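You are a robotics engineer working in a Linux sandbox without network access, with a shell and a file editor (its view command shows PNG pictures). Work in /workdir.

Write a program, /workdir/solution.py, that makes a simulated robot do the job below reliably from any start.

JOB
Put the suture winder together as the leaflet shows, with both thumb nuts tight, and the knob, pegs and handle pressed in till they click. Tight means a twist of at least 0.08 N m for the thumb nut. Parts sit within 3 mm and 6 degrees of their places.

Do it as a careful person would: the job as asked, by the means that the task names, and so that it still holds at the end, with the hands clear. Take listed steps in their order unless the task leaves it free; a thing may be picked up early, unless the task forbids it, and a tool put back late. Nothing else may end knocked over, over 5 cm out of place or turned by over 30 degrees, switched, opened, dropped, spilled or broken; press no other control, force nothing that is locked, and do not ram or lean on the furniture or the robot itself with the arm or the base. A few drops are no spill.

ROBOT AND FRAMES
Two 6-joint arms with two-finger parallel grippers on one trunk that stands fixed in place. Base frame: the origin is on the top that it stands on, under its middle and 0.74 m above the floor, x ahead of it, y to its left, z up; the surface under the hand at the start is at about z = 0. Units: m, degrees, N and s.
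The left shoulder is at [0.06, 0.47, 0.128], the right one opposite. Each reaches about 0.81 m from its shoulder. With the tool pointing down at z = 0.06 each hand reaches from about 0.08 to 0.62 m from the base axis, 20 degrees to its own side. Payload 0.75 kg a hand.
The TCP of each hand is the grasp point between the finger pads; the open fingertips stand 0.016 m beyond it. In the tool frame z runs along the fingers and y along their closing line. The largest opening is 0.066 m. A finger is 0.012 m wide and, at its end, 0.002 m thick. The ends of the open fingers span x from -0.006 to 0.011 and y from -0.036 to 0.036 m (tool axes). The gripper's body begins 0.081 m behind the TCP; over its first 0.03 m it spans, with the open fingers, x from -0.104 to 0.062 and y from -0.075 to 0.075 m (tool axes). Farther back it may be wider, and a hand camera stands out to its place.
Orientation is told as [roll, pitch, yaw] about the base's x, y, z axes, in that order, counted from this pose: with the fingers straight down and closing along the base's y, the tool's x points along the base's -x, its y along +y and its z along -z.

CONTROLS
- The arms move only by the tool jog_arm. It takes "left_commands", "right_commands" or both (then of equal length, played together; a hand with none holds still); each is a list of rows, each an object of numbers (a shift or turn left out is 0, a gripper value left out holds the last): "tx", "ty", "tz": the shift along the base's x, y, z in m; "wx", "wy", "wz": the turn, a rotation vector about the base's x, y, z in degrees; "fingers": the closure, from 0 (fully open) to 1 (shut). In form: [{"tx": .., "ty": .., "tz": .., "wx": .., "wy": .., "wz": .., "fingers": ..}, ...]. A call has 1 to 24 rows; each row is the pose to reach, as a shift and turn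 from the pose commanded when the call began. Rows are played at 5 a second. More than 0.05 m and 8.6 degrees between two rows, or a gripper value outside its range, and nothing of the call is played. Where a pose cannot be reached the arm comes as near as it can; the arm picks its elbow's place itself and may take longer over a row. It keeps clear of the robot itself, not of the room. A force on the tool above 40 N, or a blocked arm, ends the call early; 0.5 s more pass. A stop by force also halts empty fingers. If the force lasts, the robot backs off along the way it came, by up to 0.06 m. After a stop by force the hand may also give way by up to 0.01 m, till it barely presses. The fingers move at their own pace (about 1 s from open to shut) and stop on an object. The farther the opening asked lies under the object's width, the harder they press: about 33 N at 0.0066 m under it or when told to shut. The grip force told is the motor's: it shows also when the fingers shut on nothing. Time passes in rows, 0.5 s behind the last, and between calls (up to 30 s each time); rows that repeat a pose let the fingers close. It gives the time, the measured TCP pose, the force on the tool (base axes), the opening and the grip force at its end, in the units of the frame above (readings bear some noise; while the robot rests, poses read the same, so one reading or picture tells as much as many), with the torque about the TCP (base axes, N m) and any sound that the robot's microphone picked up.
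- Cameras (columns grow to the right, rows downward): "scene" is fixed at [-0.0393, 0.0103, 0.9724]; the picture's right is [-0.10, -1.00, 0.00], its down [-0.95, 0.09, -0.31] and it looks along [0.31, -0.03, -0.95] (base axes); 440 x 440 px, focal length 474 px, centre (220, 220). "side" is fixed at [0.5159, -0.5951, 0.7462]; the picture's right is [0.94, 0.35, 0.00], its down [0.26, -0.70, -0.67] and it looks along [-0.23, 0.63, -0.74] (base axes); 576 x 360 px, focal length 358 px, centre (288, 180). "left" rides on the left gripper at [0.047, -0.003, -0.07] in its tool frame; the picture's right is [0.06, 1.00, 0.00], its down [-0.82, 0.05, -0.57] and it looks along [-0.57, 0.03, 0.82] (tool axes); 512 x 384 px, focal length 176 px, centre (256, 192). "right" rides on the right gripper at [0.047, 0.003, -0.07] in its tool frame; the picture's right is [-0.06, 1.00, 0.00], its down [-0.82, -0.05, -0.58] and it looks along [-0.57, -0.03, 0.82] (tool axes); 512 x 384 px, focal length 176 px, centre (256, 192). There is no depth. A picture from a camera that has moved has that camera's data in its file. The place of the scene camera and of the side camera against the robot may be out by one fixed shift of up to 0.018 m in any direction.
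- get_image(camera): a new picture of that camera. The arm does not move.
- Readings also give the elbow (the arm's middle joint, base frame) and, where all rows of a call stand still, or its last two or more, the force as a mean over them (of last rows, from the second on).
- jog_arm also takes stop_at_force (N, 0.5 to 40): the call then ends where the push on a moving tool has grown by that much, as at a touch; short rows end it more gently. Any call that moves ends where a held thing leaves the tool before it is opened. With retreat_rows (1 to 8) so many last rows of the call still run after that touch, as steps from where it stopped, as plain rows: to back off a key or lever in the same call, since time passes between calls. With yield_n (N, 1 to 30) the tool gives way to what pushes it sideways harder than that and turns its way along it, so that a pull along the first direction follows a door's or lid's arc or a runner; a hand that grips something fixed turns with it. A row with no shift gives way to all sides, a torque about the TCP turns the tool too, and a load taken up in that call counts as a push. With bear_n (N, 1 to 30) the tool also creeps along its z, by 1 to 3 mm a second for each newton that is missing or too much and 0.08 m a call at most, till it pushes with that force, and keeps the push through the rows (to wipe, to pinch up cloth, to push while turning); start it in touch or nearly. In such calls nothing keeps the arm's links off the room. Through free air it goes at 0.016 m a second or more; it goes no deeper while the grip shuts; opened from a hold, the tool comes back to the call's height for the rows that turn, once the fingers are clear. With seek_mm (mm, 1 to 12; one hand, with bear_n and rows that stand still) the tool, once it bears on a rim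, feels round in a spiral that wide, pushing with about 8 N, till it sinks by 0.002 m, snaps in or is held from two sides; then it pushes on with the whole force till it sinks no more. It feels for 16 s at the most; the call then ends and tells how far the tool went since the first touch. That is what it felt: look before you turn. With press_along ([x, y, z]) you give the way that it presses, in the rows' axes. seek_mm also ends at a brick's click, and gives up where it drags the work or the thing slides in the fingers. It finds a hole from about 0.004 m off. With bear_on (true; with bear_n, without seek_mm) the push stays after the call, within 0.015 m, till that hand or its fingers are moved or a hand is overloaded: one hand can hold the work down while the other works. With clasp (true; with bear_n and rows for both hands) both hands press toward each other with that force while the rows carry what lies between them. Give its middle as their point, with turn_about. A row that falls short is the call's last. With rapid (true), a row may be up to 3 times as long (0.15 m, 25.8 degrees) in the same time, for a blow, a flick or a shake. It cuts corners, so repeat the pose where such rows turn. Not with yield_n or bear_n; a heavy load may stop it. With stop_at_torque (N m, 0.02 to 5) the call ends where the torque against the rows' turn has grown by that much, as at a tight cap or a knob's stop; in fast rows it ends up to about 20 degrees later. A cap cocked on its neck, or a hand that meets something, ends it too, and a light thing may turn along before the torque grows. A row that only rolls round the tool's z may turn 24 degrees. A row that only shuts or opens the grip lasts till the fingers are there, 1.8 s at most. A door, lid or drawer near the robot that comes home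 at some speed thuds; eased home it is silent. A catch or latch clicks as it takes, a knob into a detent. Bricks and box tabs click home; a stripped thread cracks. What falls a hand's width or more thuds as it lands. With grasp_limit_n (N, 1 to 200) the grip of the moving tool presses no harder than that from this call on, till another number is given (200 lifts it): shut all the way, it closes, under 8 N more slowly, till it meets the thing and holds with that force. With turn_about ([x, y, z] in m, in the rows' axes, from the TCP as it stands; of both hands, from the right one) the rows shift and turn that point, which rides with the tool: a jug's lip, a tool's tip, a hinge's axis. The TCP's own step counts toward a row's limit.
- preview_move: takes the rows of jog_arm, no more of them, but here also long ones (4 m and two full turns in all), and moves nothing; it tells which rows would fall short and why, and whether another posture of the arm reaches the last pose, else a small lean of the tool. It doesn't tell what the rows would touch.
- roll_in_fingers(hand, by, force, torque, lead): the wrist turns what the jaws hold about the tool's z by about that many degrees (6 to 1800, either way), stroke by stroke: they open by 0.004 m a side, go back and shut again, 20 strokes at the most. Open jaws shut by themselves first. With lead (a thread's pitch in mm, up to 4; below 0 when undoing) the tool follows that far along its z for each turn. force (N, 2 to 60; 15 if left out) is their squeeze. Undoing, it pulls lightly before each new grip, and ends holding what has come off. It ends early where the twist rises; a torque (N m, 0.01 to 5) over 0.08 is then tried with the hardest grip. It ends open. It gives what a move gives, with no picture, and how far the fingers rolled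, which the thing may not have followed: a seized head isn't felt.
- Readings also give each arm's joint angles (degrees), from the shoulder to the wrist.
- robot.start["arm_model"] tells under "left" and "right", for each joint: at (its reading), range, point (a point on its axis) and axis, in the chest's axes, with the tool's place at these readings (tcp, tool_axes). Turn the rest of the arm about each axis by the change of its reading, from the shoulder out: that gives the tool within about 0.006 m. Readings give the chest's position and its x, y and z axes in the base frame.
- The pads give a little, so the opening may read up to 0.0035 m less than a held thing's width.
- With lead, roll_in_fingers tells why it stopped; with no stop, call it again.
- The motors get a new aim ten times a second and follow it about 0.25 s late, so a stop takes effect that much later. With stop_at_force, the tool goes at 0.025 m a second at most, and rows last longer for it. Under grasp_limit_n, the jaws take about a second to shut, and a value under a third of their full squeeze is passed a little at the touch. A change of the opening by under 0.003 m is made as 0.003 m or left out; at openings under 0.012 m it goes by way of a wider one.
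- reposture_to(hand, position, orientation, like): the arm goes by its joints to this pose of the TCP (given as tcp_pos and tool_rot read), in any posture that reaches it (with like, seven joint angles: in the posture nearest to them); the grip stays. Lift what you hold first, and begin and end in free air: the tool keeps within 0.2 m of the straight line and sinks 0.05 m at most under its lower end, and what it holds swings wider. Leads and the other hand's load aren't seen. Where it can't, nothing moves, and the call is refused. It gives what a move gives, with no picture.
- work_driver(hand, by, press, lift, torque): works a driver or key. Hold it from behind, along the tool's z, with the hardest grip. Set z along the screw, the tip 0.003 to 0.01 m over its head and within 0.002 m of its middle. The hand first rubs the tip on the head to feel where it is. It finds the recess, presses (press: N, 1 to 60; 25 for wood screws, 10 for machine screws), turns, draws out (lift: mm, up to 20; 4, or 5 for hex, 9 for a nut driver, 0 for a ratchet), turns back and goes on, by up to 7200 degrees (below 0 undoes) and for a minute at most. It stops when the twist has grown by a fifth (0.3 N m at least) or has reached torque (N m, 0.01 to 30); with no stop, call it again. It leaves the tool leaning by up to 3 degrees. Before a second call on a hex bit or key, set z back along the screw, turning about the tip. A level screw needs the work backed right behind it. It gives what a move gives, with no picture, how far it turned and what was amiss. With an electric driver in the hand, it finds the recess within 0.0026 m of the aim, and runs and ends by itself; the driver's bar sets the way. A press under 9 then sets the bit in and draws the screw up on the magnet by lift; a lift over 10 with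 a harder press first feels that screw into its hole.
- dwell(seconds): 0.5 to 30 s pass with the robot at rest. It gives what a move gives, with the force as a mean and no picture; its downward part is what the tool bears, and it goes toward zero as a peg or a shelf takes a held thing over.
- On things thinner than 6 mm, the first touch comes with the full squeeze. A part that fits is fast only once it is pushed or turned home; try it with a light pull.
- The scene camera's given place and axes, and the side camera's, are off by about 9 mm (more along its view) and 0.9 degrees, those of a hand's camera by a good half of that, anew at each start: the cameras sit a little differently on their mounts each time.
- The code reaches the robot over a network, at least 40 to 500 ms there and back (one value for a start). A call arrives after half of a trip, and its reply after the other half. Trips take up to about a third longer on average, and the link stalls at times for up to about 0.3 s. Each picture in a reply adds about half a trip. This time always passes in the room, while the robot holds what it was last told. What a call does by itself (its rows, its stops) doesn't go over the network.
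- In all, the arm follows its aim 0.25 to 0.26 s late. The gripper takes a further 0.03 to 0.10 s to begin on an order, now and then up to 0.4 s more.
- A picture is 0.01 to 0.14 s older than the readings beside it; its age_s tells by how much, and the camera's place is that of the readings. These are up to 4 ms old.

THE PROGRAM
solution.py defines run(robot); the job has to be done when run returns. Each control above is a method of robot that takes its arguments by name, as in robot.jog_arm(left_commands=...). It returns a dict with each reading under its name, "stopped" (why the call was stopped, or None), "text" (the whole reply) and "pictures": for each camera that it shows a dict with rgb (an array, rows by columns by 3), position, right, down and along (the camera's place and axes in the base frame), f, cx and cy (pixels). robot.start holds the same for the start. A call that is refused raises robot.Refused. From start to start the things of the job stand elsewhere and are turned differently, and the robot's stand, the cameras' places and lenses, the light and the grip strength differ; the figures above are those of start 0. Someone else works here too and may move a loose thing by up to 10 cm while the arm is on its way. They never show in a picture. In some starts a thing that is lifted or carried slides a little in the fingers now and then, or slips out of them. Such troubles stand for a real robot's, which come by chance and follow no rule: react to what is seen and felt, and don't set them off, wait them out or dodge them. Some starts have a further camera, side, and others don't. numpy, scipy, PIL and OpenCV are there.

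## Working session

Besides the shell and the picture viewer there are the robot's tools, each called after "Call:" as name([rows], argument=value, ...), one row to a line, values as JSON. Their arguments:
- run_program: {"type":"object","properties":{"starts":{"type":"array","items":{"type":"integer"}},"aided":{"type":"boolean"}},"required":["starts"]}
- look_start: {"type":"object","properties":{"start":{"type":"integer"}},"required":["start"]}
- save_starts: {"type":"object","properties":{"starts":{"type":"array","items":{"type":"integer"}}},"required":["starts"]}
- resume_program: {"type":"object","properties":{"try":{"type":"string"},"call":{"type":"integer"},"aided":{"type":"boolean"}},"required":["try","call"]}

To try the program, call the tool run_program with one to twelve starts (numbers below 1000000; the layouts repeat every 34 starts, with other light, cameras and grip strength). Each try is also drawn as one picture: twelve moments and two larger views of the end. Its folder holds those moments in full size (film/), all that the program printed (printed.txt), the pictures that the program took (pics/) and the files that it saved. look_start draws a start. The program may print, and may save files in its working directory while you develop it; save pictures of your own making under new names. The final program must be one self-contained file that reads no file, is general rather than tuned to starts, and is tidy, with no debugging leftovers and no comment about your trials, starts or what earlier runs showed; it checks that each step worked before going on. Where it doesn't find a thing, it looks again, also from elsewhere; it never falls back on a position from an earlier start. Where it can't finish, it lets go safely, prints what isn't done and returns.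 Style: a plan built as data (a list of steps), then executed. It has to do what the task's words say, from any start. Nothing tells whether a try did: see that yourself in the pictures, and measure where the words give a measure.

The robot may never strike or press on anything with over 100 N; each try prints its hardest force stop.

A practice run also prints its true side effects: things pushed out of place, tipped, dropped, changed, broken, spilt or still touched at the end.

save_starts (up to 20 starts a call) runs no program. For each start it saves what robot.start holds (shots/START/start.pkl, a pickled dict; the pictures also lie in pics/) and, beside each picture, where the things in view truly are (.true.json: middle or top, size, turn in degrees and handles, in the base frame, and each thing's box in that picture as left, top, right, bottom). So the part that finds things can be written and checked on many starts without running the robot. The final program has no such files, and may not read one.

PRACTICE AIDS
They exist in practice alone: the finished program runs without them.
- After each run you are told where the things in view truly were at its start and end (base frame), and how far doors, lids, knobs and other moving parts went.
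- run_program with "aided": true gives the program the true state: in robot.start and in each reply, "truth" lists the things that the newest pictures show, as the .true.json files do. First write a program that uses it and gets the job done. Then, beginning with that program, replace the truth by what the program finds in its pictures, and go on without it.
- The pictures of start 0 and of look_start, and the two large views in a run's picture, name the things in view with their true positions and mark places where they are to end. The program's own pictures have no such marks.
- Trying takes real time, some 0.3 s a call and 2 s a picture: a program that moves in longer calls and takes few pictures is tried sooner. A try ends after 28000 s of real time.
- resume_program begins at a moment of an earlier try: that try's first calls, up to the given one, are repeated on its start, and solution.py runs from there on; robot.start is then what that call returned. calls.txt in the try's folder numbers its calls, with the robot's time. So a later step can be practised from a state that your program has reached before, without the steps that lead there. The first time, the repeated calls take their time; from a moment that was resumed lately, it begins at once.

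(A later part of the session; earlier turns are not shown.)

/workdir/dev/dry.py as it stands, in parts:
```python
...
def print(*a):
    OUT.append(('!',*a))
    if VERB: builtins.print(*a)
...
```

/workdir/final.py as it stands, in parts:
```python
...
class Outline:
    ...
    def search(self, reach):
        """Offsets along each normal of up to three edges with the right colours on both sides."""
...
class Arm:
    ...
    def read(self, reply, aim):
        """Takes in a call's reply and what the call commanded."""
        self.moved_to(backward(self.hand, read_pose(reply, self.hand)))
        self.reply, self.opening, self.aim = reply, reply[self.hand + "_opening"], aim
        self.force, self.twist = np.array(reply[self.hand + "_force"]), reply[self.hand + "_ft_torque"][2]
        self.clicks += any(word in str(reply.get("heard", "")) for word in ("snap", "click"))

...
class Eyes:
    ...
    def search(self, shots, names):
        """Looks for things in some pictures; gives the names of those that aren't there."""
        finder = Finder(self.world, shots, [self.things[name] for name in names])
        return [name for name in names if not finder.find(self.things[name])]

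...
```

```bash
cd /workdir && ls && wc -l src/*.py final.py && grep -n -i "knob" runs/040_start68/dev.txt | cut -c1-220 | head -80
```

```text
dev
final.py
pics
runs
shots
solution.py
src
start0
tmp
tools
    32 src/a2_paint.py
   132 src/a_geom.py
   175 src/b_shape.py
   198 src/c_vision.py
   125 src/d_parts.py
   122 src/e_kin.py
   111 src/f_belief.py
   250 src/g_arm.py
   319 src/h2_find.py
   143 src/h3_eyes.py
   256 src/h_world.py
   141 src/i_grip.py
   601 src/j_skill.py
    47 src/k_plan.py
  2626 final.py
  5278 total
10:find knob 18 [(2.04,[345,221,21])]
78:== mount knob call 126 shot 34 t 227 real 213
79:find knob 1 [(2.23,[344,221,21]),(2.22,[344,221,21])]
106:Mishap with the knob: the knob doesn't click.
127:Mishap with the knob: the knob doesn't click.
132:find knob 1 [(2.17,[128,139,12])]
156:Mishap with the knob: the knob doesn't click.
179:Done: mount the knob.
```

```bash
cd /workdir && sed -n 76,182p runs/040_start68/dev.txt | cut -c1-260
```

```text
   seated? [0.05 1.23] 1.88
Done: mount the axle.
== mount knob call 126 shot 34 t 227 real 213
find knob 1 [(2.23,[344,221,21]),(2.22,[344,221,21])]
   bracing 4.03 right
   plan 1.38 left 
   reach 0.98 ['rest']
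   ends [0.98 0.98] 0.75
   reach 0.92 ['rest']
   ends [0.92 0.92] 0.75
   closed 22.8 25.1
   in hand ((0.75), (0.75)) [-1.01  0.03 -0.07 -0.09 -0.06 -0.29] ['rest']
   reach 0.98 ['base', 'rest']
   reach 0.99 ['base', 'rest']
   closed 22.5 24.6
   in hand 0.81 [-0.81  0.08 -0.35 -0.22  0.04 -0.76] ['base', 'rest']
   in hand 0.83 [-0.76  0.11 -0.5  -0.27 -0.12 -1.01] ['base', 'rest']
   feed short 12.9 off 0.6 F [-0.  0. -5.] op 22.8 
   feed short 8.0 off 0.7 F [  6. -15.  -2.] op 22.8 
   feed short 2.7 off 1.0 F [-6.  9.  0.] op 22.8 
   feed short 2.2 off 0.2 F [-8. 13. -0.] op 22.8 
   feed short 2.0 off 0.5 F [-8.  5.  6.] op 22.8 
   press 4 0 short 1.9 off 0.6 F [-8.  3.  2.] op 22.8 
   press 8 0 short 1.0 off 0.7 F [ -5. -11.   4.] op 22.8 
   press 12 0 short -0.3 off 0.8 F [-10. -13.   3.] op 22.8 
   press 16 0 short -0.3 off 1.1 F [-23.   1.  -4.] op 22.8 
   press 20 0 short -0.4 off 1.4 F [-24.  -8.  -2.] op 23.0 
   press 24 0 short -0.7 off 1.9 F [-26. -11.  -2.] op 23.0 
   press 28 0 short -0.8 off 2.1 F [-25. -18.  -1.] op 23.0 
   press 32 0 short -0.4 off 0.5 F [-1.  1. -1.] op 23.0 
Mishap with the knob: the knob doesn't click.
   bracing 3.43 right
   reach 0.82 ['base', 'rest']
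   reach 0.95 ['base', 'rest']
   closed 22.5 25.6
   in hand 0.81 [-0.3   0.16 -0.38 -0.3   0.27 -1.18] ['base', 'rest']
   shifted rest ((0.73), (0.91)) [-0.18  0.9   1.31 -0.06  0.22 -0.15]
   in hand ((0.77), (0.77)) [-0.24  0.18 -0.49 -0.32  0.19 -1.31] ['base', 'rest']
   feed short 10.5 off 1.1 F [ 4. -9. -1.] op 23.0 
   feed short 7.1 off 0.5 F [-7. 12. -0.] op 23.0 
   feed short 5.6 off 0.6 F [-6.  8.  2.] op 23.0 
   feed short 4.8 off 0.8 F [-6.  3.  5.] op 23.0 
   feed short 4.6 off 0.7 F [-4. -3.  7.] op 23.0 
   press 4 0 short 0.9 off 0.2 F [-7.  2. -2.] op 23.0 
   press 8 0 short -0.2 off 1.1 F [-8. -7.  2.] op 23.0 
   press 12 0 short -0.5 off 1.4 F [-18.   2.  -4.] op 23.0 
   press 16 0 short -0.5 off 1.6 F [-19.  -8.  -2.] op 23.0 
   press 20 0 short -0.7 off 2.0 F [-21. -13.  -0.] op 23.0 
   press 24 0 short -0.7 off 2.2 F [-29.  -5.  -5.] op 23.0 
   press 28 0 short -0.8 off 2.4 F [-27. -15.  -2.] op 23.0 
   press 32 0 short -0.5 off 0.7 F [-1.  1. -1.] op 23.1 
Mishap with the knob: the knob doesn't click.
   put down 0.27
   in hand ((0.71), (0.82)) [-0.06  0.24 -0.25 -0.36  0.34 -1.51] ['rest']
find base 1 [(2.15,[295,20,40])]
  twins [1.84, 1.19]
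find knob 1 [(2.17,[128,139,12])]
  twins [1.88, 1.83]
   bracing 3.6 right
   plan 0.93 left 
   reach 0.94 ['base', 'rest']
   ends [0.96 0.98] 0.76
   reach 0.89 ['rest']
   ends [0.89 0.9 ] 0.74
   closed 22.8 25.2
   in hand ((0.74), (0.81)) [ 0.25  0.02  0.54 -0.24 -0.18 -0.74] ['rest']
   reach 0.91 ['base', 'rest']
   reach ((0.7), (0.72)) ['base', 'rest']
   closed 22.5 25.5
   in hand ((0.63), (0.75)) [ 0.45  0.08  0.24 -0.33 -0.13 -1.09] ['base', 'rest']
   in hand ((0.76), (0.82)) [ 0.53  0.12  0.01 -0.39 -0.08 -1.37] ['base', 'rest']
   feed short 12.9 off 1.3 F [-5. 11. -1.] op 22.8 
   feed short 9.2 off 0.2 F [-0. -3. -6.] op 22.8 
   feed short 8.8 off 0.4 F [-1. -1. -4.] op 22.8 
   feed short 8.3 off 0.7 F [-7.  4.  0.] op 22.8 
   feed short 3.3 off 1.0 F [-0. -3.  4.] op 22.8 
   feed short -0.7 off 0.7 F [-7. 10.  2.] op 22.8 
   press 4 0 short -0.6 off 0.8 F [-7. -3.  4.] op 22.8 
   press 8 0 short -0.2 off 0.8 F [-15.   3.  -1.] op 22.8 
   press 12 0 short -0.1 off 0.9 F [-3.  5. -3.] op 22.8 
Mishap with the knob: the knob doesn't click.
   bracing 3.06 right
   reach 0.9 ['base', 'rest']
   reach 0.99 ['base', 'rest']
   closed 22.5 24.5
   in hand ((0.67), (0.79)) [ 0.55  0.13 -0.12 -0.38 -0.39 -1.31] ['base', 'rest']
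   shifted rest ((0.74), (0.9)) [-1.22  0.14  0.74  0.18 -0.73  0.51]
   in hand ((0.64), (0.72)) [ 0.58  0.15 -0.15 -0.37 -0.63 -1.28] ['base', 'rest']
   feed short 12.8 off 1.8 F [-6. 11. -2.] op 22.8 
   feed short 10.3 off 1.1 F [-4.  4.  3.] op 22.8 
   feed short 10.1 off 2.0 F [  1. -10.  -2.] op 22.8 
   feed short 2.8 off 0.7 F [  6. -14.  -0.] op 22.8 
   feed short 0.5 off 1.2 F [-5.  5.  1.] op 22.8 
   feed short 0.4 off 1.0 F [-6.  8.  0.] op 22.8 
   press 4 0 short 0.4 off 0.7 F [-8.  3. -2.] op 22.8 
   press 8 0 short -0.1 off 0.0 F [-13.  -1.  -2.] op 22.8 
   press 12 0 short -0.3 off 0.8 F [-16.  -5.  -2.] op 22.8 
   press 16 0 short -0.3 off 0.9 F [-16. -13.  -1.] op 22.8 
   press 20 0 short -0.5 off 1.1 F [-18. -17.   1.] op 22.8 
   press 24 0 short -0.4 off 1.3 F [-25. -11.  -2.] op 22.8 
   press 28 0 short -2.8 off 1.7 F [-26. -15.  -1.] op 22.8 
   press 32 2 short -3.1 off 1.1 F [ 1. -3. -1.] op 22.7 
   seated? [0.69 0.51] 0.51
Done: mount the knob.
== mount roller call 281 shot 61 t 464 real 378
find roller 1 [(1.91,[222,258,10])]
   seated? [-52.2  198.59] 0.18
```

```bash
cd /workdir && cat src/j_skill.py
```

```text
# ---------------------------------------------------------------- taking and leaving parts

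HOVER, ROOMY, TIGHT_SPOT = 0.012, (7 * MM, 0.045), (4 * MM, 0.024)
AT_REST = spread_of((1, 1, 0.3), (0.3, 0.3, 1.5))
IN_FINGERS = spread_of((0.7, 0.1, 0.7), (0.3, 1, 0.5))
PUSHED = spread_of((1.2, 0.1, 1.2), (0.3, 6, 0.5))
TOUCHED = spread_of((0.5, 0.1, 0.5), (0.3, 3, 0.5))
REVERSIBLE = ("roller", "nut", "peg")


def nearest_turn(kind, frame, wanted):
    """Of the poses in which the part looks as at frame, the one that is turned least against `wanted`."""
    relative = frame[:3, :3].T @ wanted[:3, :3]
    angle = np.arctan2(relative[1, 0] - relative[0, 1], relative[0, 0] + relative[1, 1])
    step = 2 * np.pi / len(TURNS[kind]) if len(TURNS[kind]) < 3 else 1e-6
    return frame @ pose(rotation=rz(step * np.round(angle / step)))


class Hands:
    def __init__(self, world):
        self.world, self.things, self.arms, self.eyes = world, world.things, list(world.arms.values()), Eyes(world)

    def site(self, thing, frame, slack, away):
        obstacles = {arm: self.world.obstacles(arm, [thing], PARKED[arm.partner.hand]) for arm in self.arms}
        return Site(thing.kind, frame, obstacles, slack, away)

    def glance(self, arm):
        """Takes a picture and checks how the part lies in the fingers; gives the landmarks seen in place too."""
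        shot, landmarks = self.eyes.glance(arm)
        if arm.held:
            self.world.track(shot, arm.held, IN_FINGERS)
            log("   in hand", self.world.shares, difference(arm.held.local, self.planned) / U6, [t.name for t in landmarks])
        return shot, landmarks

    def reach(self, thing, stance, fitted=False):
        """Brings the open fingers from where they hover to round a part, looking twice on the way."""
        arm, grip = stance.arm, stance.grip
        for share in (0.35, 0):
            shot, landmarks = self.glance(arm)
            found = self.world.track(shot, thing, AT_REST)
            log("   reach", self.world.shares, [t.name for t in landmarks])
            if not arm.partner.held and LOOKS[thing.kind].twin < 360 and self.world.turn_round(shot, thing):
                raise Trouble(f"the {thing.name} lies the other way round")
            confirmed = thing.parent in landmarks if thing.kind == "peg" else thing.letdowns_at(thing.frame()) > 1
            if not (found or confirmed or (fitted and landmarks)):
                raise Trouble(f"the {thing.name} isn't where it was seen")
            goal = nearest_turn(thing.kind, thing.frame(), stance.tool @ grip.hold) @ inverse(grip.hold)
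            arm.slide(shifted(goal, share * stance.away), 0.01, 0.002 if share == 0 else np.inf)

    def close(self, thing, stance):
        arm = stance.arm
        arm.set_fingers(0)
        log("   closed", arm.opening / MM, arm.reply[arm.hand + "_finger_force"])
        if not -4 * MM < arm.opening - stance.grip.width < 1.5 * MM:
            raise Trouble(f"the fingers didn't shut squarely on the {thing.name}")

    def hold(self, thing, stance):
        """Shuts the fingers on a part, which goes with the hand from then on."""
        arm, grip = stance.arm, stance.grip
        self.close(thing, stance)
        local = inverse(arm.frame()) @ nearest_turn(thing.kind, thing.frame(), arm.frame() @ grip.hold)
        hold = shifted(grip.hold, (local[:3, 3] - grip.hold[:3, 3]) * [1, 0, 1])
        thing.put(arm, arm.frame() @ hold, spread_of((1, 0.3, 1), (1.2, 1.2, 1.2)))
        arm.held, arm.held_width = thing, grip.width
        self.planned = grip.hold  # dev

    def take(self, thing, stance, fitted=False):
        self.world.bring(stance.arm, stance.hover(), stance.opening)
        self.reach(thing, stance, fitted)
        self.hold(thing, stance)

    def pick_up(self, thing, stance):
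        nest = thing.parent
        self.take(thing, stance)
        stance.arm.slide(shifted(stance.arm.frame(), 0.035 * EZ), 0.008)
        if nest:
            nest.loosen(0.2 * ON_TABLE)
        self.glance(stance.arm)

    def stance_at(self, site, thing):
        """How the arm that holds a part can bring it to a site, as it now lies in the fingers."""
        arm = thing.parent
        if arm not in site.obstacles:
            return NO_STANCE
        return site.best(arm, Grip(thing.local, arm.held_width))

    def tool_for(self, thing, frame):
        return nearest_turn(thing.kind, frame, thing.frame()) @ inverse(thing.local)

    def back_off(self, arm):
        """Opens the fingers a little and draws them back."""
        if arm.held:
            arm.release()
        arm.set_fingers(min(arm.opening + 9 * MM, FULL_OPENING))
        tool = arm.frame()
        ways = [shifted(tool, length * way) for length in (0.04, 0.025) for way in (-tool[:3, 2], EZ)]
        arm.slide(next((goal for goal in ways if leeway(backward(arm.hand, goal)) > 0), ways[-1]), 0.01)

    def perches(self, thing, tilt=None):
        """Sites on free parts of the table where a part can be left and taken anew."""
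        points = np.vstack([other.points()[::7, :2] for other in self.world.known() if other is not thing])
        feet = np.array(list(SHOULDERS.values()))[:, :2]
        rim = ConvexHull(np.vstack([points, feet])).equations
        spots = np.mgrid[-0.2:0.6:0.015, -0.4:0.4:0.015].reshape(2, -1).T
        room = np.min([cKDTree(points).query(spots)[0], norm_of(spots) - 0.06, cdist(spots, feet).min(1) - 0.12,
                       -(spots @ rim[:, :2].T + rim[:, 2]).max(1) + 0.03], 0) - thing.shape.radius
        merit = np.where(room > 0.012, room.clip(0, 0.07) - 0.2 * cdist(spots, feet).max(1), -np.inf)
        lies = resting(thing.kind, tilt)
        lies = shifted(lies, -carry(lies, thing.shape.middle) * [1, 1, 0])
        obstacles = self.site(thing, lies, *ROOMY).obstacles
        for _ in range(10):
            if np.isinf(merit.max()):
                return
            spot = spots[merit.argmax()]
            merit[norm_of(spots - spot) < 0.08] = -np.inf
            for spin in spins(30 if lies[2, 2] < 0.5 else 60 if thing.kind in KEY_HOLES else 360):
                yield Site(thing.kind, pose((*spot, 0)) @ spin @ lies, obstacles, 6 * MM, 0.04 * EZ)

    def put_down(self, thing, target=None, tilt=None):
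        """Leaves the held part on the table, if need be so that it can be taken to a target from there."""
        cost, stance, perches = np.inf, None, list(self.perches(thing, tilt))
        lasts = target.stances(GRIPS[thing.kind]) if target else []
        for gap in (0.0025, 0.006, 0.012):
            for perch in perches if stance is None else ():
                there = self.stance_at(perch.raised(gap), thing)
                if there.cost < cost:
                    total = there.cost + (min(perch.match(lasts, cost - there.cost)[0], 50) if lasts else 0)
                    if total < cost:
                        cost, stance, frame, drop = total, there, perch.frame, gap - 0.0045
        log("   put down", cost)
        if stance is None:
            raise Trouble(f"there is no place to put the {thing.name} down")
        arm = stance.arm
        self.world.bring(arm, stance.hover())
        self.glance(arm)
        tool = self.tool_for(thing, frame)
        arm.slide(shifted(tool, (drop + 0.01) * EZ), 0.01)
        arm.slide(shifted(tool, drop * EZ), 0.004, learn=False)
        frame = nearest_turn(thing.kind, frame, thing.frame())
        self.back_off(arm)
        thing.put(None, frame, ON_TABLE)
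        thing.ends_known = target is not None

    def first_stance(self, thing, target):
        """How to take a part for a target, and whether it must be left on the table and taken anew on the way."""
        frames = [thing.frame()]
        if thing.kind in REVERSIBLE and frames[0][2, 2] < 0.5:
            frames.append(frames[0] @ pose(2 * thing.shape.middle, rx(np.pi)))
        best, lasts = (np.inf, None, False, None), target.stances(GRIPS[thing.kind])
        onward = functools.cache(lambda: sorted(((perch.match(lasts)[0] + 2.5, perch) for perch in self.perches(thing)),
                                                key=lambda entry: entry[0]))
        for (handicap, room), frame in itertools.product(((0, ROOMY), (1.5, TIGHT_SPOT)), frames):
            source = self.site(thing, frame, *room)
            cost, first, _ = source.match(lasts, best[0] - handicap)
            if first:
                best = (cost + handicap, first, False, frame)
            if best[0] > handicap + 3.5:
                firsts = source.stances(GRIPS[thing.kind] + SPARE_GRIPS[thing.kind] * bool(handicap))
                for further, perch in onward():
                    cost, _, first = perch.match(firsts, best[0] - handicap - further if further < np.inf else 0)
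                    if first:
                        best = (cost + handicap + further, first, True, frame)
        _, first, detour, frame = best
        log("   plan", best[0], first and first.arm.hand, "detour" * detour)
        if first is None:
            raise Trouble(f"no hand can take the {thing.name} from where it lies to its place")
        if frame is not frames[0]:
            thing.put(thing.parent, frame, AT_REST)
        return first, detour

    def fetch(self, thing, target):
        """Takes a part and gives the stance in which it comes to the target."""
        for _ in range(4):
            detour = False
            if not isinstance(thing.parent, Arm):
                thing.letdowns.append(thing.middle())
                first, detour = self.first_stance(thing, target)
                self.pick_up(thing, first)
                thing.letdowns.clear()
            last = self.stance_at(target, thing)
            if not detour and last.cost < 12:
                return last
            self.put_down(thing, target)
            self.eyes.locate(thing)
        raise Trouble(f"no hand can bring the {thing.name} to its place")


# ---------------------------------------------------------------- fitting parts

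@dataclass(frozen=True, eq=False)
class Seat:
    """Where a part belongs, in the axes of the thing that takes it; its way there from the first touch; and how
    much of that way is left when it has slid as far as it goes without force."""
    host: str
    frame: np.ndarray
    stroke: np.ndarray
    left: float


def seat(host, place, stroke, left=0.0, rotation=np.eye(3)):
    return Seat(host, at_mm(*place, rotation), np.array(stroke) * MM, left * MM)


SEATS = {
    "reel": seat("base", (CHEEKS[0] - 10.5, CHEEKS[1], 60), (0, 0, -65), 1, ry(90 * DEG)),
    "axle": seat("base", (CHEEKS[0] - CHEEK_FACE + 53, *CHEEKS[1:]), (53, 0, 0), 0, ry(-90 * DEG)),
    "knob": seat("base", (CHEEKS[0] + CHEEK_FACE + 0.9, *CHEEKS[1:]), (-15, 0, 0), 2.5, ry(90 * DEG)),
    "roller": seat("base", (*POST, 52), (0, 0, -26), 1),
    "winding wheel": seat("base", (*STUDS[0], 18), (0, 0, -39.7), 1),
    "crank wheel": seat("base", (*STUDS[1], 18), (0, 0, -39.7), 1),
    "first nut": seat("base", (*STUDS[0], 46.7), (0, 0, -11), 6),
    "second nut": seat("base", (*STUDS[1], 46.7), (0, 0, -11), 6),
    "handle": seat("crank wheel", (HANDLE_CIRCLE, 0, 3), (0, 0, -10), 2.5),
    "first peg": seat("winding wheel", (PEG_CIRCLE, 0, 3), (0, 0, -10), 3.5),
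    "second peg": seat("winding wheel", (-PEG_CIRCLE, 0, 3), (0, 0, -10), 3.5),
}
TRIES = 7
PECKS = np.mgrid[-5:5.1:0.5, -5:5.1:0.5, 0:1].reshape(3, -1).T * MM
PITCH, TIGHT = 1 * MM, 0.125


class Fitter(Hands):
    def __init__(self, world):
        super().__init__(world)
        for name, place in SEATS.items():
            self.things[name].seat = place

    def home(self, thing):
        """A part's place and its stroke, in the robot's axes."""
        host = self.things[thing.seat.host].frame()
        return host @ thing.seat.frame, host[:3, :3] @ thing.seat.stroke

    def home_site(self, thing):
        frame, stroke = self.home(thing)
        return self.site(thing, frame, 2.5 * MM, -stroke - HOVER * unit(stroke))

    def progress(self, thing):
        """How far a part is short of its place along the stroke, and how far its leading end is off to the side."""
        frame, stroke = self.home(thing)
        off = frame[:3, 3] - thing.frame()[:3, 3]
        short = off @ unit(stroke)
        return short, norm(off - short * unit(stroke))

    def engaged(self, thing):
        (frame, stroke), (short, aside) = self.home(thing), self.progress(thing)
        lean = angle_between(frame[:3, 2], thing.frame()[:3, 2])
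        aside /= 2 if isinstance(thing.parent, Arm) else 1
        return -0.006 < short < norm(stroke) - 0.002 and aside < 0.0045 and min(lean, np.pi - lean) < 12 * DEG

    def seated(self, thing):
        frame, seat = self.home(thing)[0], thing.seat
        twist = norm(difference(nearest_turn(thing.kind, frame, thing.frame()), thing.frame())[3:])
        log("   seated?", np.array(self.progress(thing)) / MM, twist / DEG)
        return (self.engaged(thing) and self.progress(thing)[0] < seat.left + 0.0045
                and (thing.kind not in KEY_HOLES or twist < 5 * DEG))

    def fix(self, thing):
        """Takes a part to be in its place for good."""
        frame = self.home(thing)[0]
        if thing.kind in KEY_HOLES:
            frame = pose(frame[:3, 3], rz(heading(thing.frame()[:3, 0])))
        thing.put(self.things[thing.seat.host], frame, spread_of(0.3, (0.2, 0.2, 2)))

    def clicks(self):
        return sum(arm.clicks for arm in self.arms)

    def line_up(self, thing, offset=0.0):
        """Brings the held part before its stroke unless it is on its way; gives the tool's pose at the stroke's end."""
        arm, host = thing.parent, self.things[thing.seat.host]
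        if self.engaged(thing):
            return shifted(arm.frame(), self.progress(thing)[0] * unit(self.home(thing)[1]))
        for gap in (0.007, 0.002):
            shot, landmarks = self.glance(arm)
            seen = host.kind in KEY_HOLES and self.world.track(shot, host, spread_of(0.1, (0.05, 0.05, 2)))
            if not seen and self.things["base"] not in landmarks and "base" in self.eyes.moved(shot):
                raise Trouble("the base isn't where it was seen")
            frame, stroke = self.home(thing)
            last_tool = shifted(self.tool_for(thing, frame), offset)
            arm.slide(shifted(last_tool, -stroke - gap * unit(stroke)), 0.005, 0.0015 if gap < 0.005 else np.inf)
        return last_tool

    def feed(self, thing, last_tool, rim=np.inf):
        """Slides the held part along its stroke as far as it goes without force; False if it sticks before.

        While it is more than `rim` short of its place, it isn't urged on.
        """
        arm, way, left = thing.parent, unit(self.home(thing)[1]), thing.seat.left
        short, heard, stalls, steer = self.progress(thing)[0], self.clicks(), 0, np.zeros(3)
        while short > left - 0.002 and self.clicks() == heard:
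            goal = max(short - 0.005, left - 0.004) - (0, 0.002, 0.001, 0.003)[stalls]
< truncated lines 293-327 >
...home(thing)[0])
        if not (self.engaged(thing) and self.feed(thing, last_tool)):
            raise Trouble(f"the {thing.name} sticks")

    def press(self, thing, limit, backer=None):
        """Pushes the held part ever harder, against the backing hand if there is one; whether it clicks."""
        way, point, heard = unit(self.home(thing)[1]), thing.middle(), self.clicks()
        pushes = {thing.parent: way, backer: -way} if backer else {thing.parent: way}
        tools, start, travel = {arm: arm.frame() for arm in pushes}, self.progress(thing)[0], 0.0
        for force in range(4, limit + 1, 4):
            gone = {thing.parent: min(travel, 0.008 if backer else 0.004) + 0.0015, backer: 0.0005}
            goals = {arm: arm.leaning(shifted(tools[arm], gone[arm] * push), push) + arm.give(force * push, point)
                     for arm, push in pushes.items()}
            if backer and force > 4 and norm(backer.force) > 22:
                goals[backer] = backer.aim
            stopped = jog_together({arm: np.linspace(arm.aim, goal, 4)[[1, 2, 3, 3]] for arm, goal in goals.items()},
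                                   pushing=True)
            state(self, thing, f"   press {force} {self.clicks()}")
            short, aside = self.progress(thing)
            travel = start - short
            astray = short < -0.005 or aside > 0.012 or (travel > 0.0065 and not backer)
            if self.clicks() > heard or stopped or astray or norm(thing.parent.force) > 36:
                break
        jog_together({arm: np.linspace(arm.aim, arm.eased(), 3)[1:] for arm in pushes})
        return self.clicks() > heard

    def click_in(self, thing, target):
        """Presses a pin into its hole in a wheel; whether it clicks.

        Where it lands beside the hole, the touch tells how far it stands out of the fingers; it is lifted and set
        down where the hole is then most likely to be. If it jams in the hole, it is let go and taken anew.
        """
        heard, steer, stroke = self.clicks(), np.zeros(3), norm(thing.seat.stroke)
        chances = np.exp(-0.5 * (norm_of(PECKS) / 0.002) ** 2)
        for _ in range(14):
            arm, aim = thing.parent, PECKS[chances.argmax()] * (not self.engaged(thing))
            log("   peck", aim / MM, steer / MM)
            deep = self.feed(thing, self.line_up(thing, aim + steer), stroke - 0.002)
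            if self.clicks() > heard or (deep and self.press(thing, 28)):
                thing.put(arm, shifted(thing.frame(), -aim), IN_FINGERS)
                return True
            if deep:
                self.back_off(arm)
                thing.put(None, shifted(self.home(thing)[0], thing.seat.left * EZ), 0.2 * AT_REST)
                self.grasp_engaged(thing, target)
                continue
            landed = (thing.frame() - self.home(thing)[0])[:3, 3]
            thing.put(arm, shifted(thing.frame(), (stroke - landed[2]) * EZ), TOUCHED)
            arm.slide(shifted(arm.frame(), 0.009 * EZ), 0.005, learn=False)
            chances *= 1 - 0.85 * np.exp(-(norm_of((PECKS - landed)[:, :2]) / 0.0015) ** 2)
            steer = (steer + 0.4 * (aim - landed) * [1, 1, 0]).clip(-0.0015, 0.0015)
        return False

    def square_up(self, thing):
        """Turns a wheel to stand as the leaflet shows it, by the part that has just been pressed into it."""
        arm, wheel = thing.parent, self.things[thing.seat.host]
        wanted = nearest_turn(wheel.kind, self.home(wheel)[0], wheel.frame())
        self.glance(arm)
        angle = wrap(heading(thing.seat.frame[:3, 3]) - heading(carry(inverse(wanted), thing.frame()[:3, 3])))
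        log("   square up", angle / DEG)
        if abs(angle) > 1.5 * DEG:
            swings = wanted @ pose(rotation=rz(np.linspace(0, angle, 6)[1:])) @ inverse(wanted)
            arm.follow(backward(arm.hand, swings @ arm.frame()), 0.003, learn=False)
        wheel.put(wheel.parent, wanted, spread_of(0.3, (0.2, 0.2, 3)))

    def bracing(self, thing, backed):
        """The stance in which one hand backs a part, and the site at which the other presses the thing onto it."""
        heads = self.site(backed, backed.frame(), 4 * MM, 0.035).stances(GRIPS[backed.kind])
        source, options = self.site(thing, thing.frame(), *ROOMY), []
        for arm in self.arms:
            for back in [back for back in heads if back.arm is arm.partner][:5]:
                target = self.home_site(thing)
                target.obstacles = {arm: self.world.obstacles(arm, [thing], backward(back.arm.hand, back.tool))}
                if lasts := target.stances(GRIPS[thing.kind]):
                    direct = self.stance_at(target, thing).cost if thing.parent in self.arms else source.match(lasts)[0]
                    options.append((back.cost + min(lasts[0].cost + 4, direct), back, target))
        cost, back, target = min(options, key=lambda option: option[0], default=(np.inf, None, None))
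        log("   bracing", cost, back and back.arm.hand)
        if cost == np.inf:
            raise Trouble(f"the hands can't get at both ends of the {backed.name}")
        return back, target

    def grasp_engaged(self, thing, target):
        """Takes hold of a part that is already on its way in."""
        lasts = Site(thing.kind, target.frame, target.obstacles, 2.5 * MM, 0.0).stances(GRIPS[thing.kind])
        first = Site(thing.kind, thing.frame(), target.obstacles, 4 * MM, 0.03).match(lasts)[1]
        if first is None:
            raise Trouble(f"no hand can get at the {thing.name}")
        self.take(thing, first, fitted=True)

    def attempt(self, thing, clicks, backed):
        back, target = self.bracing(thing, backed) if backed else (None, self.home_site(thing))
        if self.engaged(thing) and not isinstance(thing.parent, Arm):
            self.grasp_engaged(thing, target)
        else:
            stance = self.fetch(thing, target)
            self.world.bring(stance.arm, stance.hover())
        if back:
            self.world.travel(back.arm, back.hover(), back.opening)
            self.reach(backed, back, fitted=True)
            self.close(backed, back)
        if thing.seat.host in KEY_HOLES:
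            clicked = self.click_in(thing, target)
        else:
            heard = self.clicks()
            self.slide_in(thing)
            clicked = clicks and (self.clicks() > heard or self.press(thing, 44, back.arm))
        if clicks and not clicked:
            raise Trouble(f"the {thing.name} doesn't click")
        arm = thing.parent
        if thing.seat.host in KEY_HOLES:
            self.square_up(thing)
        if thing.kind in KEY_HOLES:
            self.glance(arm)
            turned = nearest_turn(thing.kind, self.home(thing)[0], thing.frame())
            arm.slide(pose(thing.frame()[:3, 3], turned[:3, :3]) @ inverse(thing.local), learn=False)
        self.back_off(arm)
        if back:
            self.back_off(back.arm)
        return self.world.track(self.glance(arm)[0], thing, AT_REST)

    def recover(self, thing, clicked):
        """Gets the hands clear after a mishap; a part that is still held stays in the hand unless it has clicked."""
        for arm in self.arms:
            if arm.held and clicked:
                self.back_off(arm)
            elif arm.held and self.progress(thing)[1] < 0.02:
                stroke = self.home(thing)[1]
                out = norm(stroke) + HOVER - self.progress(thing)[0]
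                arm.slide(shifted(arm.frame(), -max(out, 0.002) * unit(stroke)), 0.005, learn=False)
            elif not arm.held and arm.frame()[2, 3] < 0.17:
                self.back_off(arm)

    def excuse(self, thing, trouble, clicked=False):
        """Tells of a mishap and gets clear of it."""
        print(f"Mishap with the {thing.name}: {trouble}.")
        try:
            self.recover(thing, clicked)
        except Trouble as further:
            print(f"And then: {further}.")

    def mount(self, name, clicks=False, backed=None):
        """Puts a part in its place, trying again after mishaps; every other time with a new grip."""
        thing, heard, seen = self.things[name], self.clicks(), False
        for number in range(TRIES):
            try:
                if isinstance(thing.parent, Arm) and number % 2 == 0 and thing.kind != "peg":
                    self.put_down(thing)
                    self.eyes.locate(self.things["base"])
                clicked = clicks and self.clicks() > heard
                if not clicked and thing.seat.host in KEY_HOLES:
                    self.eyes.find_holes(self.things[thing.seat.host])
                if not (seen or clicked or isinstance(thing.parent, Arm)):
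                    frame, stroke = self.home(thing)
                    self.eyes.locate(thing, [shifted(frame, -share * stroke) for share in (0.1, 0.55)] * bool(number))
                if clicked or (not clicks and not isinstance(thing.parent, Arm) and self.seated(thing)):
                    return self.fix(thing)
                seen = self.attempt(thing, clicks, self.things.get(backed)) and self.seated(thing)
            except Trouble as trouble:
                self.excuse(thing, trouble, clicks and self.clicks() > heard)
                seen = False
        raise Trouble(f"the {name} won't go into its place")

    def screwing(self, nut):
        """A stance over a nut, as upright as can be, and the span through which the last joint can turn there."""
        site, options = self.site(nut, nut.frame(), 5 * MM, 0.025), []
        rolls = np.linspace(LOWEST[5], HIGHEST[5], 85)[2:-5]
        for arm, (tilt, grip) in itertools.product(self.arms, SCREWING.items()):
            if (stance := site.best(arm, grip)).cost < np.inf:
                posture = backward(arm.hand, stance.tool)
                balls = arm_balls(arm.hand, np.c_[np.tile(posture[:5], (len(rolls), 1)), rolls], BODY_BALLS)
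                free = (site.obstacles[arm].gaps(*balls) > 6 * MM) & (abs(tilt * np.sin(rolls - posture[5])) < 4.5)
                span = max((list(run) for fits, run in itertools.groupby(range(len(rolls)), free.__getitem__) if fits),
                           key=len, default=[0])
                if len(span) > 6:
                    options.append((stance.cost + 16 / len(span) + abs(tilt) / 8, stance, *rolls[span][[0, -1]]))
        if not options:
            raise Trouble(f"no hand has room to turn the {nut.name}")
        _, stance, first, last = min(options, key=lambda option: option[0])
        log("   screwing", stance and stance.arm.hand, first / DEG, last / DEG, np.arccos(-stance.tool[2, 2]) / DEG)
        return stance, first, last

    def gauge(self, nut, arm):
        """Looks how high a nut is on its stud; if that can't be made out, takes it to be at the thread's start."""
        nut.put(self.things["base"], shifted(self.home(nut)[0], 0.003 * EZ), spread_of((0.3, 0.3, 4), 0.3))
        seen = self.world.measure(self.glance(arm)[0], nut)
        log("   gauge", seen, self.progress(nut)[0] / MM, tru(self.world, nut.name))
        return self.progress(nut)[0] if seen else nut.seat.left

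    def round_nut(self, nut, stance, height):
        """Centres the open fingers on a nut that is some way up its stud."""
        arm = stance.arm
        rotation = align(arm.frame()[:3, 2], stance.tool[:3, 2]) @ arm.frame()[:3, :3]
        middle = self.home(nut)[0][:3, 3] + (7.5 * MM + max(height, 0.001)) * EZ
        tool = pose(middle - rotation @ NUT_MIDDLE, rotation)
        if norm(difference(tool, arm.frame())[:3]) > 1.5 * MM:
            arm.slide(tool, 0.008, 1.5 * MM)

    def firm(self, arm):
        """Turns on by a few degrees; whether the twist holds at well over what is asked for."""
        twists = []
        for _ in range(5):
            arm.roll(2.5 * DEG)
            twists.append(arm.twist)
            log("   firm", twists[-1], (arm.aim - arm.joints)[5] / DEG, arm.force, arm.opening / MM)
            if sum(twist > TIGHT for twist in twists) == 2:
                return True
        return False

    def stroke(self, nut, stance, angle, step):
        """Turns a gripped nut by an angle, or till the twist rises; whether it is tight then."""
        arm, parts = stance.arm, int(np.ceil(angle / min(165 * DEG, 15 * step)))
        for _ in range(parts):
            stopped = arm.roll(angle / parts, step, stop_at_torque=0.08)
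            if arm.opening < 0.8 * stance.grip.width:
                raise Trouble(f"the fingers slid off the {nut.name}")
            if stopped or arm.twist > 0.8 * TIGHT:
                return self.firm(arm)
        return False

    def spin_down(self, nut, stance, first, last):
        """Turns a nut stroke by stroke; whether it gets tight by the time that it must be down."""
        arm = stance.arm
        height = self.gauge(nut, arm)
        while height > -0.003:
            arm.roll(first - arm.posture()[5])
            self.round_nut(nut, stance, height)
            self.close(nut, stance)
            tight = self.stroke(nut, stance, last - first, (20 if height > 0.0023 else 7) * DEG)
            height -= PITCH * max(arm.posture()[5] - first, 0.3 * (last - first)) / (2 * np.pi)
            log("   stroke", height / MM, tight)
            arm.set_fingers(stance.opening)
            if tight and height > 0.0025:
                raise Trouble(f"the {nut.name} jams before it is down")
            if tight:
                return True
        return False

    def restart(self, nut, stance):
        """Lifts a nut that has slid past the start of the thread and lowers it till it catches."""
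        arm = stance.arm
        height = self.gauge(nut, arm)
        self.round_nut(nut, stance, height)
        self.close(nut, stance)
        nut.put(arm, nut.frame(), IN_FINGERS)
        arm.held, arm.held_width = nut, stance.grip.width
        arm.slide(shifted(arm.frame(), (nut.seat.left + 0.002 - height) * EZ), 0.003, 0.0015, learn=False)
        self.slide_in(nut)
        arm.release()
        arm.set_fingers(stance.opening)

    def screw(self, nut):
        stance, first, last = self.screwing(nut)
        arm = stance.arm
        self.world.bring(arm, stance.hover(), stance.opening)
        self.round_nut(nut, stance, self.gauge(nut, arm) + 0.014)
        for _ in range(3):
            if self.spin_down(nut, stance, first, last):
                return self.back_off(arm)
            self.restart(nut, stance)
        raise Trouble(f"the {nut.name} turns without getting tight")

    def tighten(self, name):
        """Screws a nut down till it is tight, trying again after mishaps."""
        nut = self.things[name]
        for number in range(4):
            try:
                if number:
                    self.eyes.locate(self.things["base"])
                    self.mount(name)
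                self.screw(nut)
                return self.fix(nut)
            except Trouble as trouble:
                self.excuse(nut, trouble)
        raise Trouble(f"the {name} won't get tight")
```

```bash
cd /workdir && sed -n 286,330p src/j_skill.py; cat > tmp/knobstat.py <<'E'
import glob,re,sys
for d in sorted(glob.glob('runs/03[2-9]_*')+glob.glob('runs/040_*')):
    try: t=open(d+'/dev.txt').read()
    except: continue
    m=re.search(r'== mount knob(.*?)(== mount|$)',t,re.S)
    if not m: continue
    s=m.group(1)
    L=[l for l in s.split('\n') if 'press' in l or 'Mishap' in l or 'STOP' in l.upper()]
    out=[]
    for i,l in enumerate(L):
        if 'Mishap' in l: out.append('MIS')
        elif i==len(L)-1 or 'Mishap' in L[i+1]:
            p=L[i-1] if i else ''
            out.append(re.sub(r'\s+',' ',p)[:48]+' |'+re.sub(r'\s+',' ',l)[:24])
    print(d[5:],' '.join(out))
E
python3 tmp/knobstat.py | cut -c1-250
```

```text
        While it is more than `rim` short of its place, it isn't urged on.
        """
        arm, way, left = thing.parent, unit(self.home(thing)[1]), thing.seat.left
        short, heard, stalls, steer = self.progress(thing)[0], self.clicks(), 0, np.zeros(3)
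        while short > left - 0.002 and self.clicks() == heard:
            goal = max(short - 0.005, left - 0.004) - (0, 0.002, 0.001, 0.003)[stalls]
            arm.slide(shifted(last_tool, steer - goal * way), 0.0025, learn=False)
            before, short = short, self.progress(thing)[0]
            state(self, thing, "   feed")
            stalls = 0 if before - short > 0.25 * (before - goal) else stalls + 1
            firm = stalls > 1 or (stalls and arm.force[2] > 9)
            if stalls > 3 or (firm and not left + 0.003 < short < rim):
                return short < left + 0.003
            astray = (last_tool @ thing.local - thing.frame())[:3, 3]
            steer = (0.7 * steer + 0.6 * (astray - way * (astray @ way))).clip(-0.002, 0.002)
        return True

    def seek(self, thing):
        """Lets the hand feel gently round for the hole and push on."""
        arm = thing.parent
        arm.act("jog_arm", bear_n=8, seek_mm=4, press_along=unit(self.home(thing)[1]).tolist(),
                **{arm.hand + "_commands": [{"tx": 0}] * 2})
        thing.loosen(PUSHED)
        state(self, thing, f"   seek {self.clicks()}")

    def slide_in(self, thing):
        """Slides the held part on its way; where it sticks, the hand feels for the hole."""
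        arm, heard, last_tool = thing.parent, self.clicks(), self.line_up(thing)
        for _ in range(2):
            if self.feed(thing, last_tool):
                return
            self.glance(arm)
            if self.progress(thing)[0] < thing.seat.left + 0.002:
                return
            self.seek(thing)
            self.glance(arm)
            if self.clicks() > heard:
                return
            if not self.engaged(thing):
                break
            last_tool = self.tool_for(thing, self.home(thing)[0])
        if not (self.engaged(thing) and self.feed(thing, last_tool)):
            raise Trouble(f"the {thing.name} sticks")

033_start29  press 8 0 short 0.4 off 0.9 F [-5. 26. 3.] op 2 | press 12 2 short -0.5 o
033_start34  press 4 0 short 2.5 off 1.3 F [-13. 10. -1.] op | press 8 0 short 2.5 off MIS  press 8 0 short 3.5 off 1.8 F [-10. -6. 3.] op  | press 12 2 short 2.8 of
033_start35  press 8 0 short -0.2 off 1.6 F [ -7. -23. 6.] o | press 12 2 short -0.4 o
033_start38  press 4 0 short 0.4 off 1.2 F [-12. -17. 0.] op | press 8 2 short -0.2 of
033_start39  press 8 0 short 2.0 off 2.0 F [-10. 28. 3.] op  | press 12 2 short 1.8 of
033_start40  press 8 0 short -0.2 off 1.5 F [ 0. -15. 3.] op | press 12 2 short -0.3 o
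033_start41  press 8 0 short 0.6 off 2.4 F [-11. 7. 3.] op 2 | press 12 2 short -0.7 o
033_start42 MIS MIS MIS MIS MIS
033_start43  press 12 0 short -0.3 off 0.9 F [ 25. -16. -6.] | press 16 2 short -0.5 o
033_start52  press 8 0 short -0.6 off 1.1 F [ -5. -21. 4.] o | press 12 2 short -1.2 o
033_start55  press 8 0 short 0.4 off 1.6 F [-13. -24. 3.] op | press 12 2 short -0.3 o
033_start60  press 4 0 short -0.8 off 0.7 F [-8. 22. 1.] op  | press 8 2 short -1.6 of
035_start4 MIS MIS MIS MIS MIS MIS MIS
035_start6 MIS MIS MIS  press 20 0 short -0.8 off 1.4 F [ 2. -31. 5.] o | press 24 0 short -2.5 o MIS MIS MIS MIS
040_start58  press 12 0 short -0.3 off 1.3 F [ -7. -26. 6.]  | press 16 2 short -0.3 o
040_start59  press 8 0 short -0.7 off 1.7 F [-2. 22. 5.] op  | press 12 2 short -1.7 o
040_start61  press 8 0 short -0.2 off 1.2 F [-12. -25. 2.] o | press 12 2 short -0.8 o
040_start62  press 8 0 short -1.0 off 1.6 F [ -6. -17. 6.] o | press 12 2 short -2.1 o
040_start63  press 8 0 short 0.4 off 1.3 F [-4. 14. 5.] op 2 | press 12 2 short -0.1 o
040_start64  press 12 0 short -2.0 off 1.1 F [ -8. -22. 4.]  | press 16 2 short -1.7 o
040_start65  press 16 0 short 0.4 off 0.7 F [-22. 7. 5.] op  | press 20 2 short -0.1 o
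040_start66  press 4 0 short -0.2 off 1.4 F [-12. -21. 2.] o | press 8 2 short -0.9 of
040_start67  press 4 0 short 1.2 off 0.6 F [ -6. -19. 4.] op | press 8 2 short 0.5 off
040_start68  press 28 0 short -0.8 off 2.1 F [-25. -18. -1.] | press 32 0 short -0.4 o MIS  press 28 0 short -0.8 off 2.4 F [-27. -15. -2.] | press 32 0 short -0.5 o MIS  press 8 0 short -0.2 off 0.8 F [-15. 3. -1.] op | press 12 0 short -0.1 o MIS  
040_start69  press 8 0 short 0.3 off 1.4 F [ -7. -21. 7.] op | press 12 2 short -0.3 o
040_start70  press 8 0 short -0.2 off 1.2 F [ -6. -26. 3.] o | press 12 2 short -0.6 o
```

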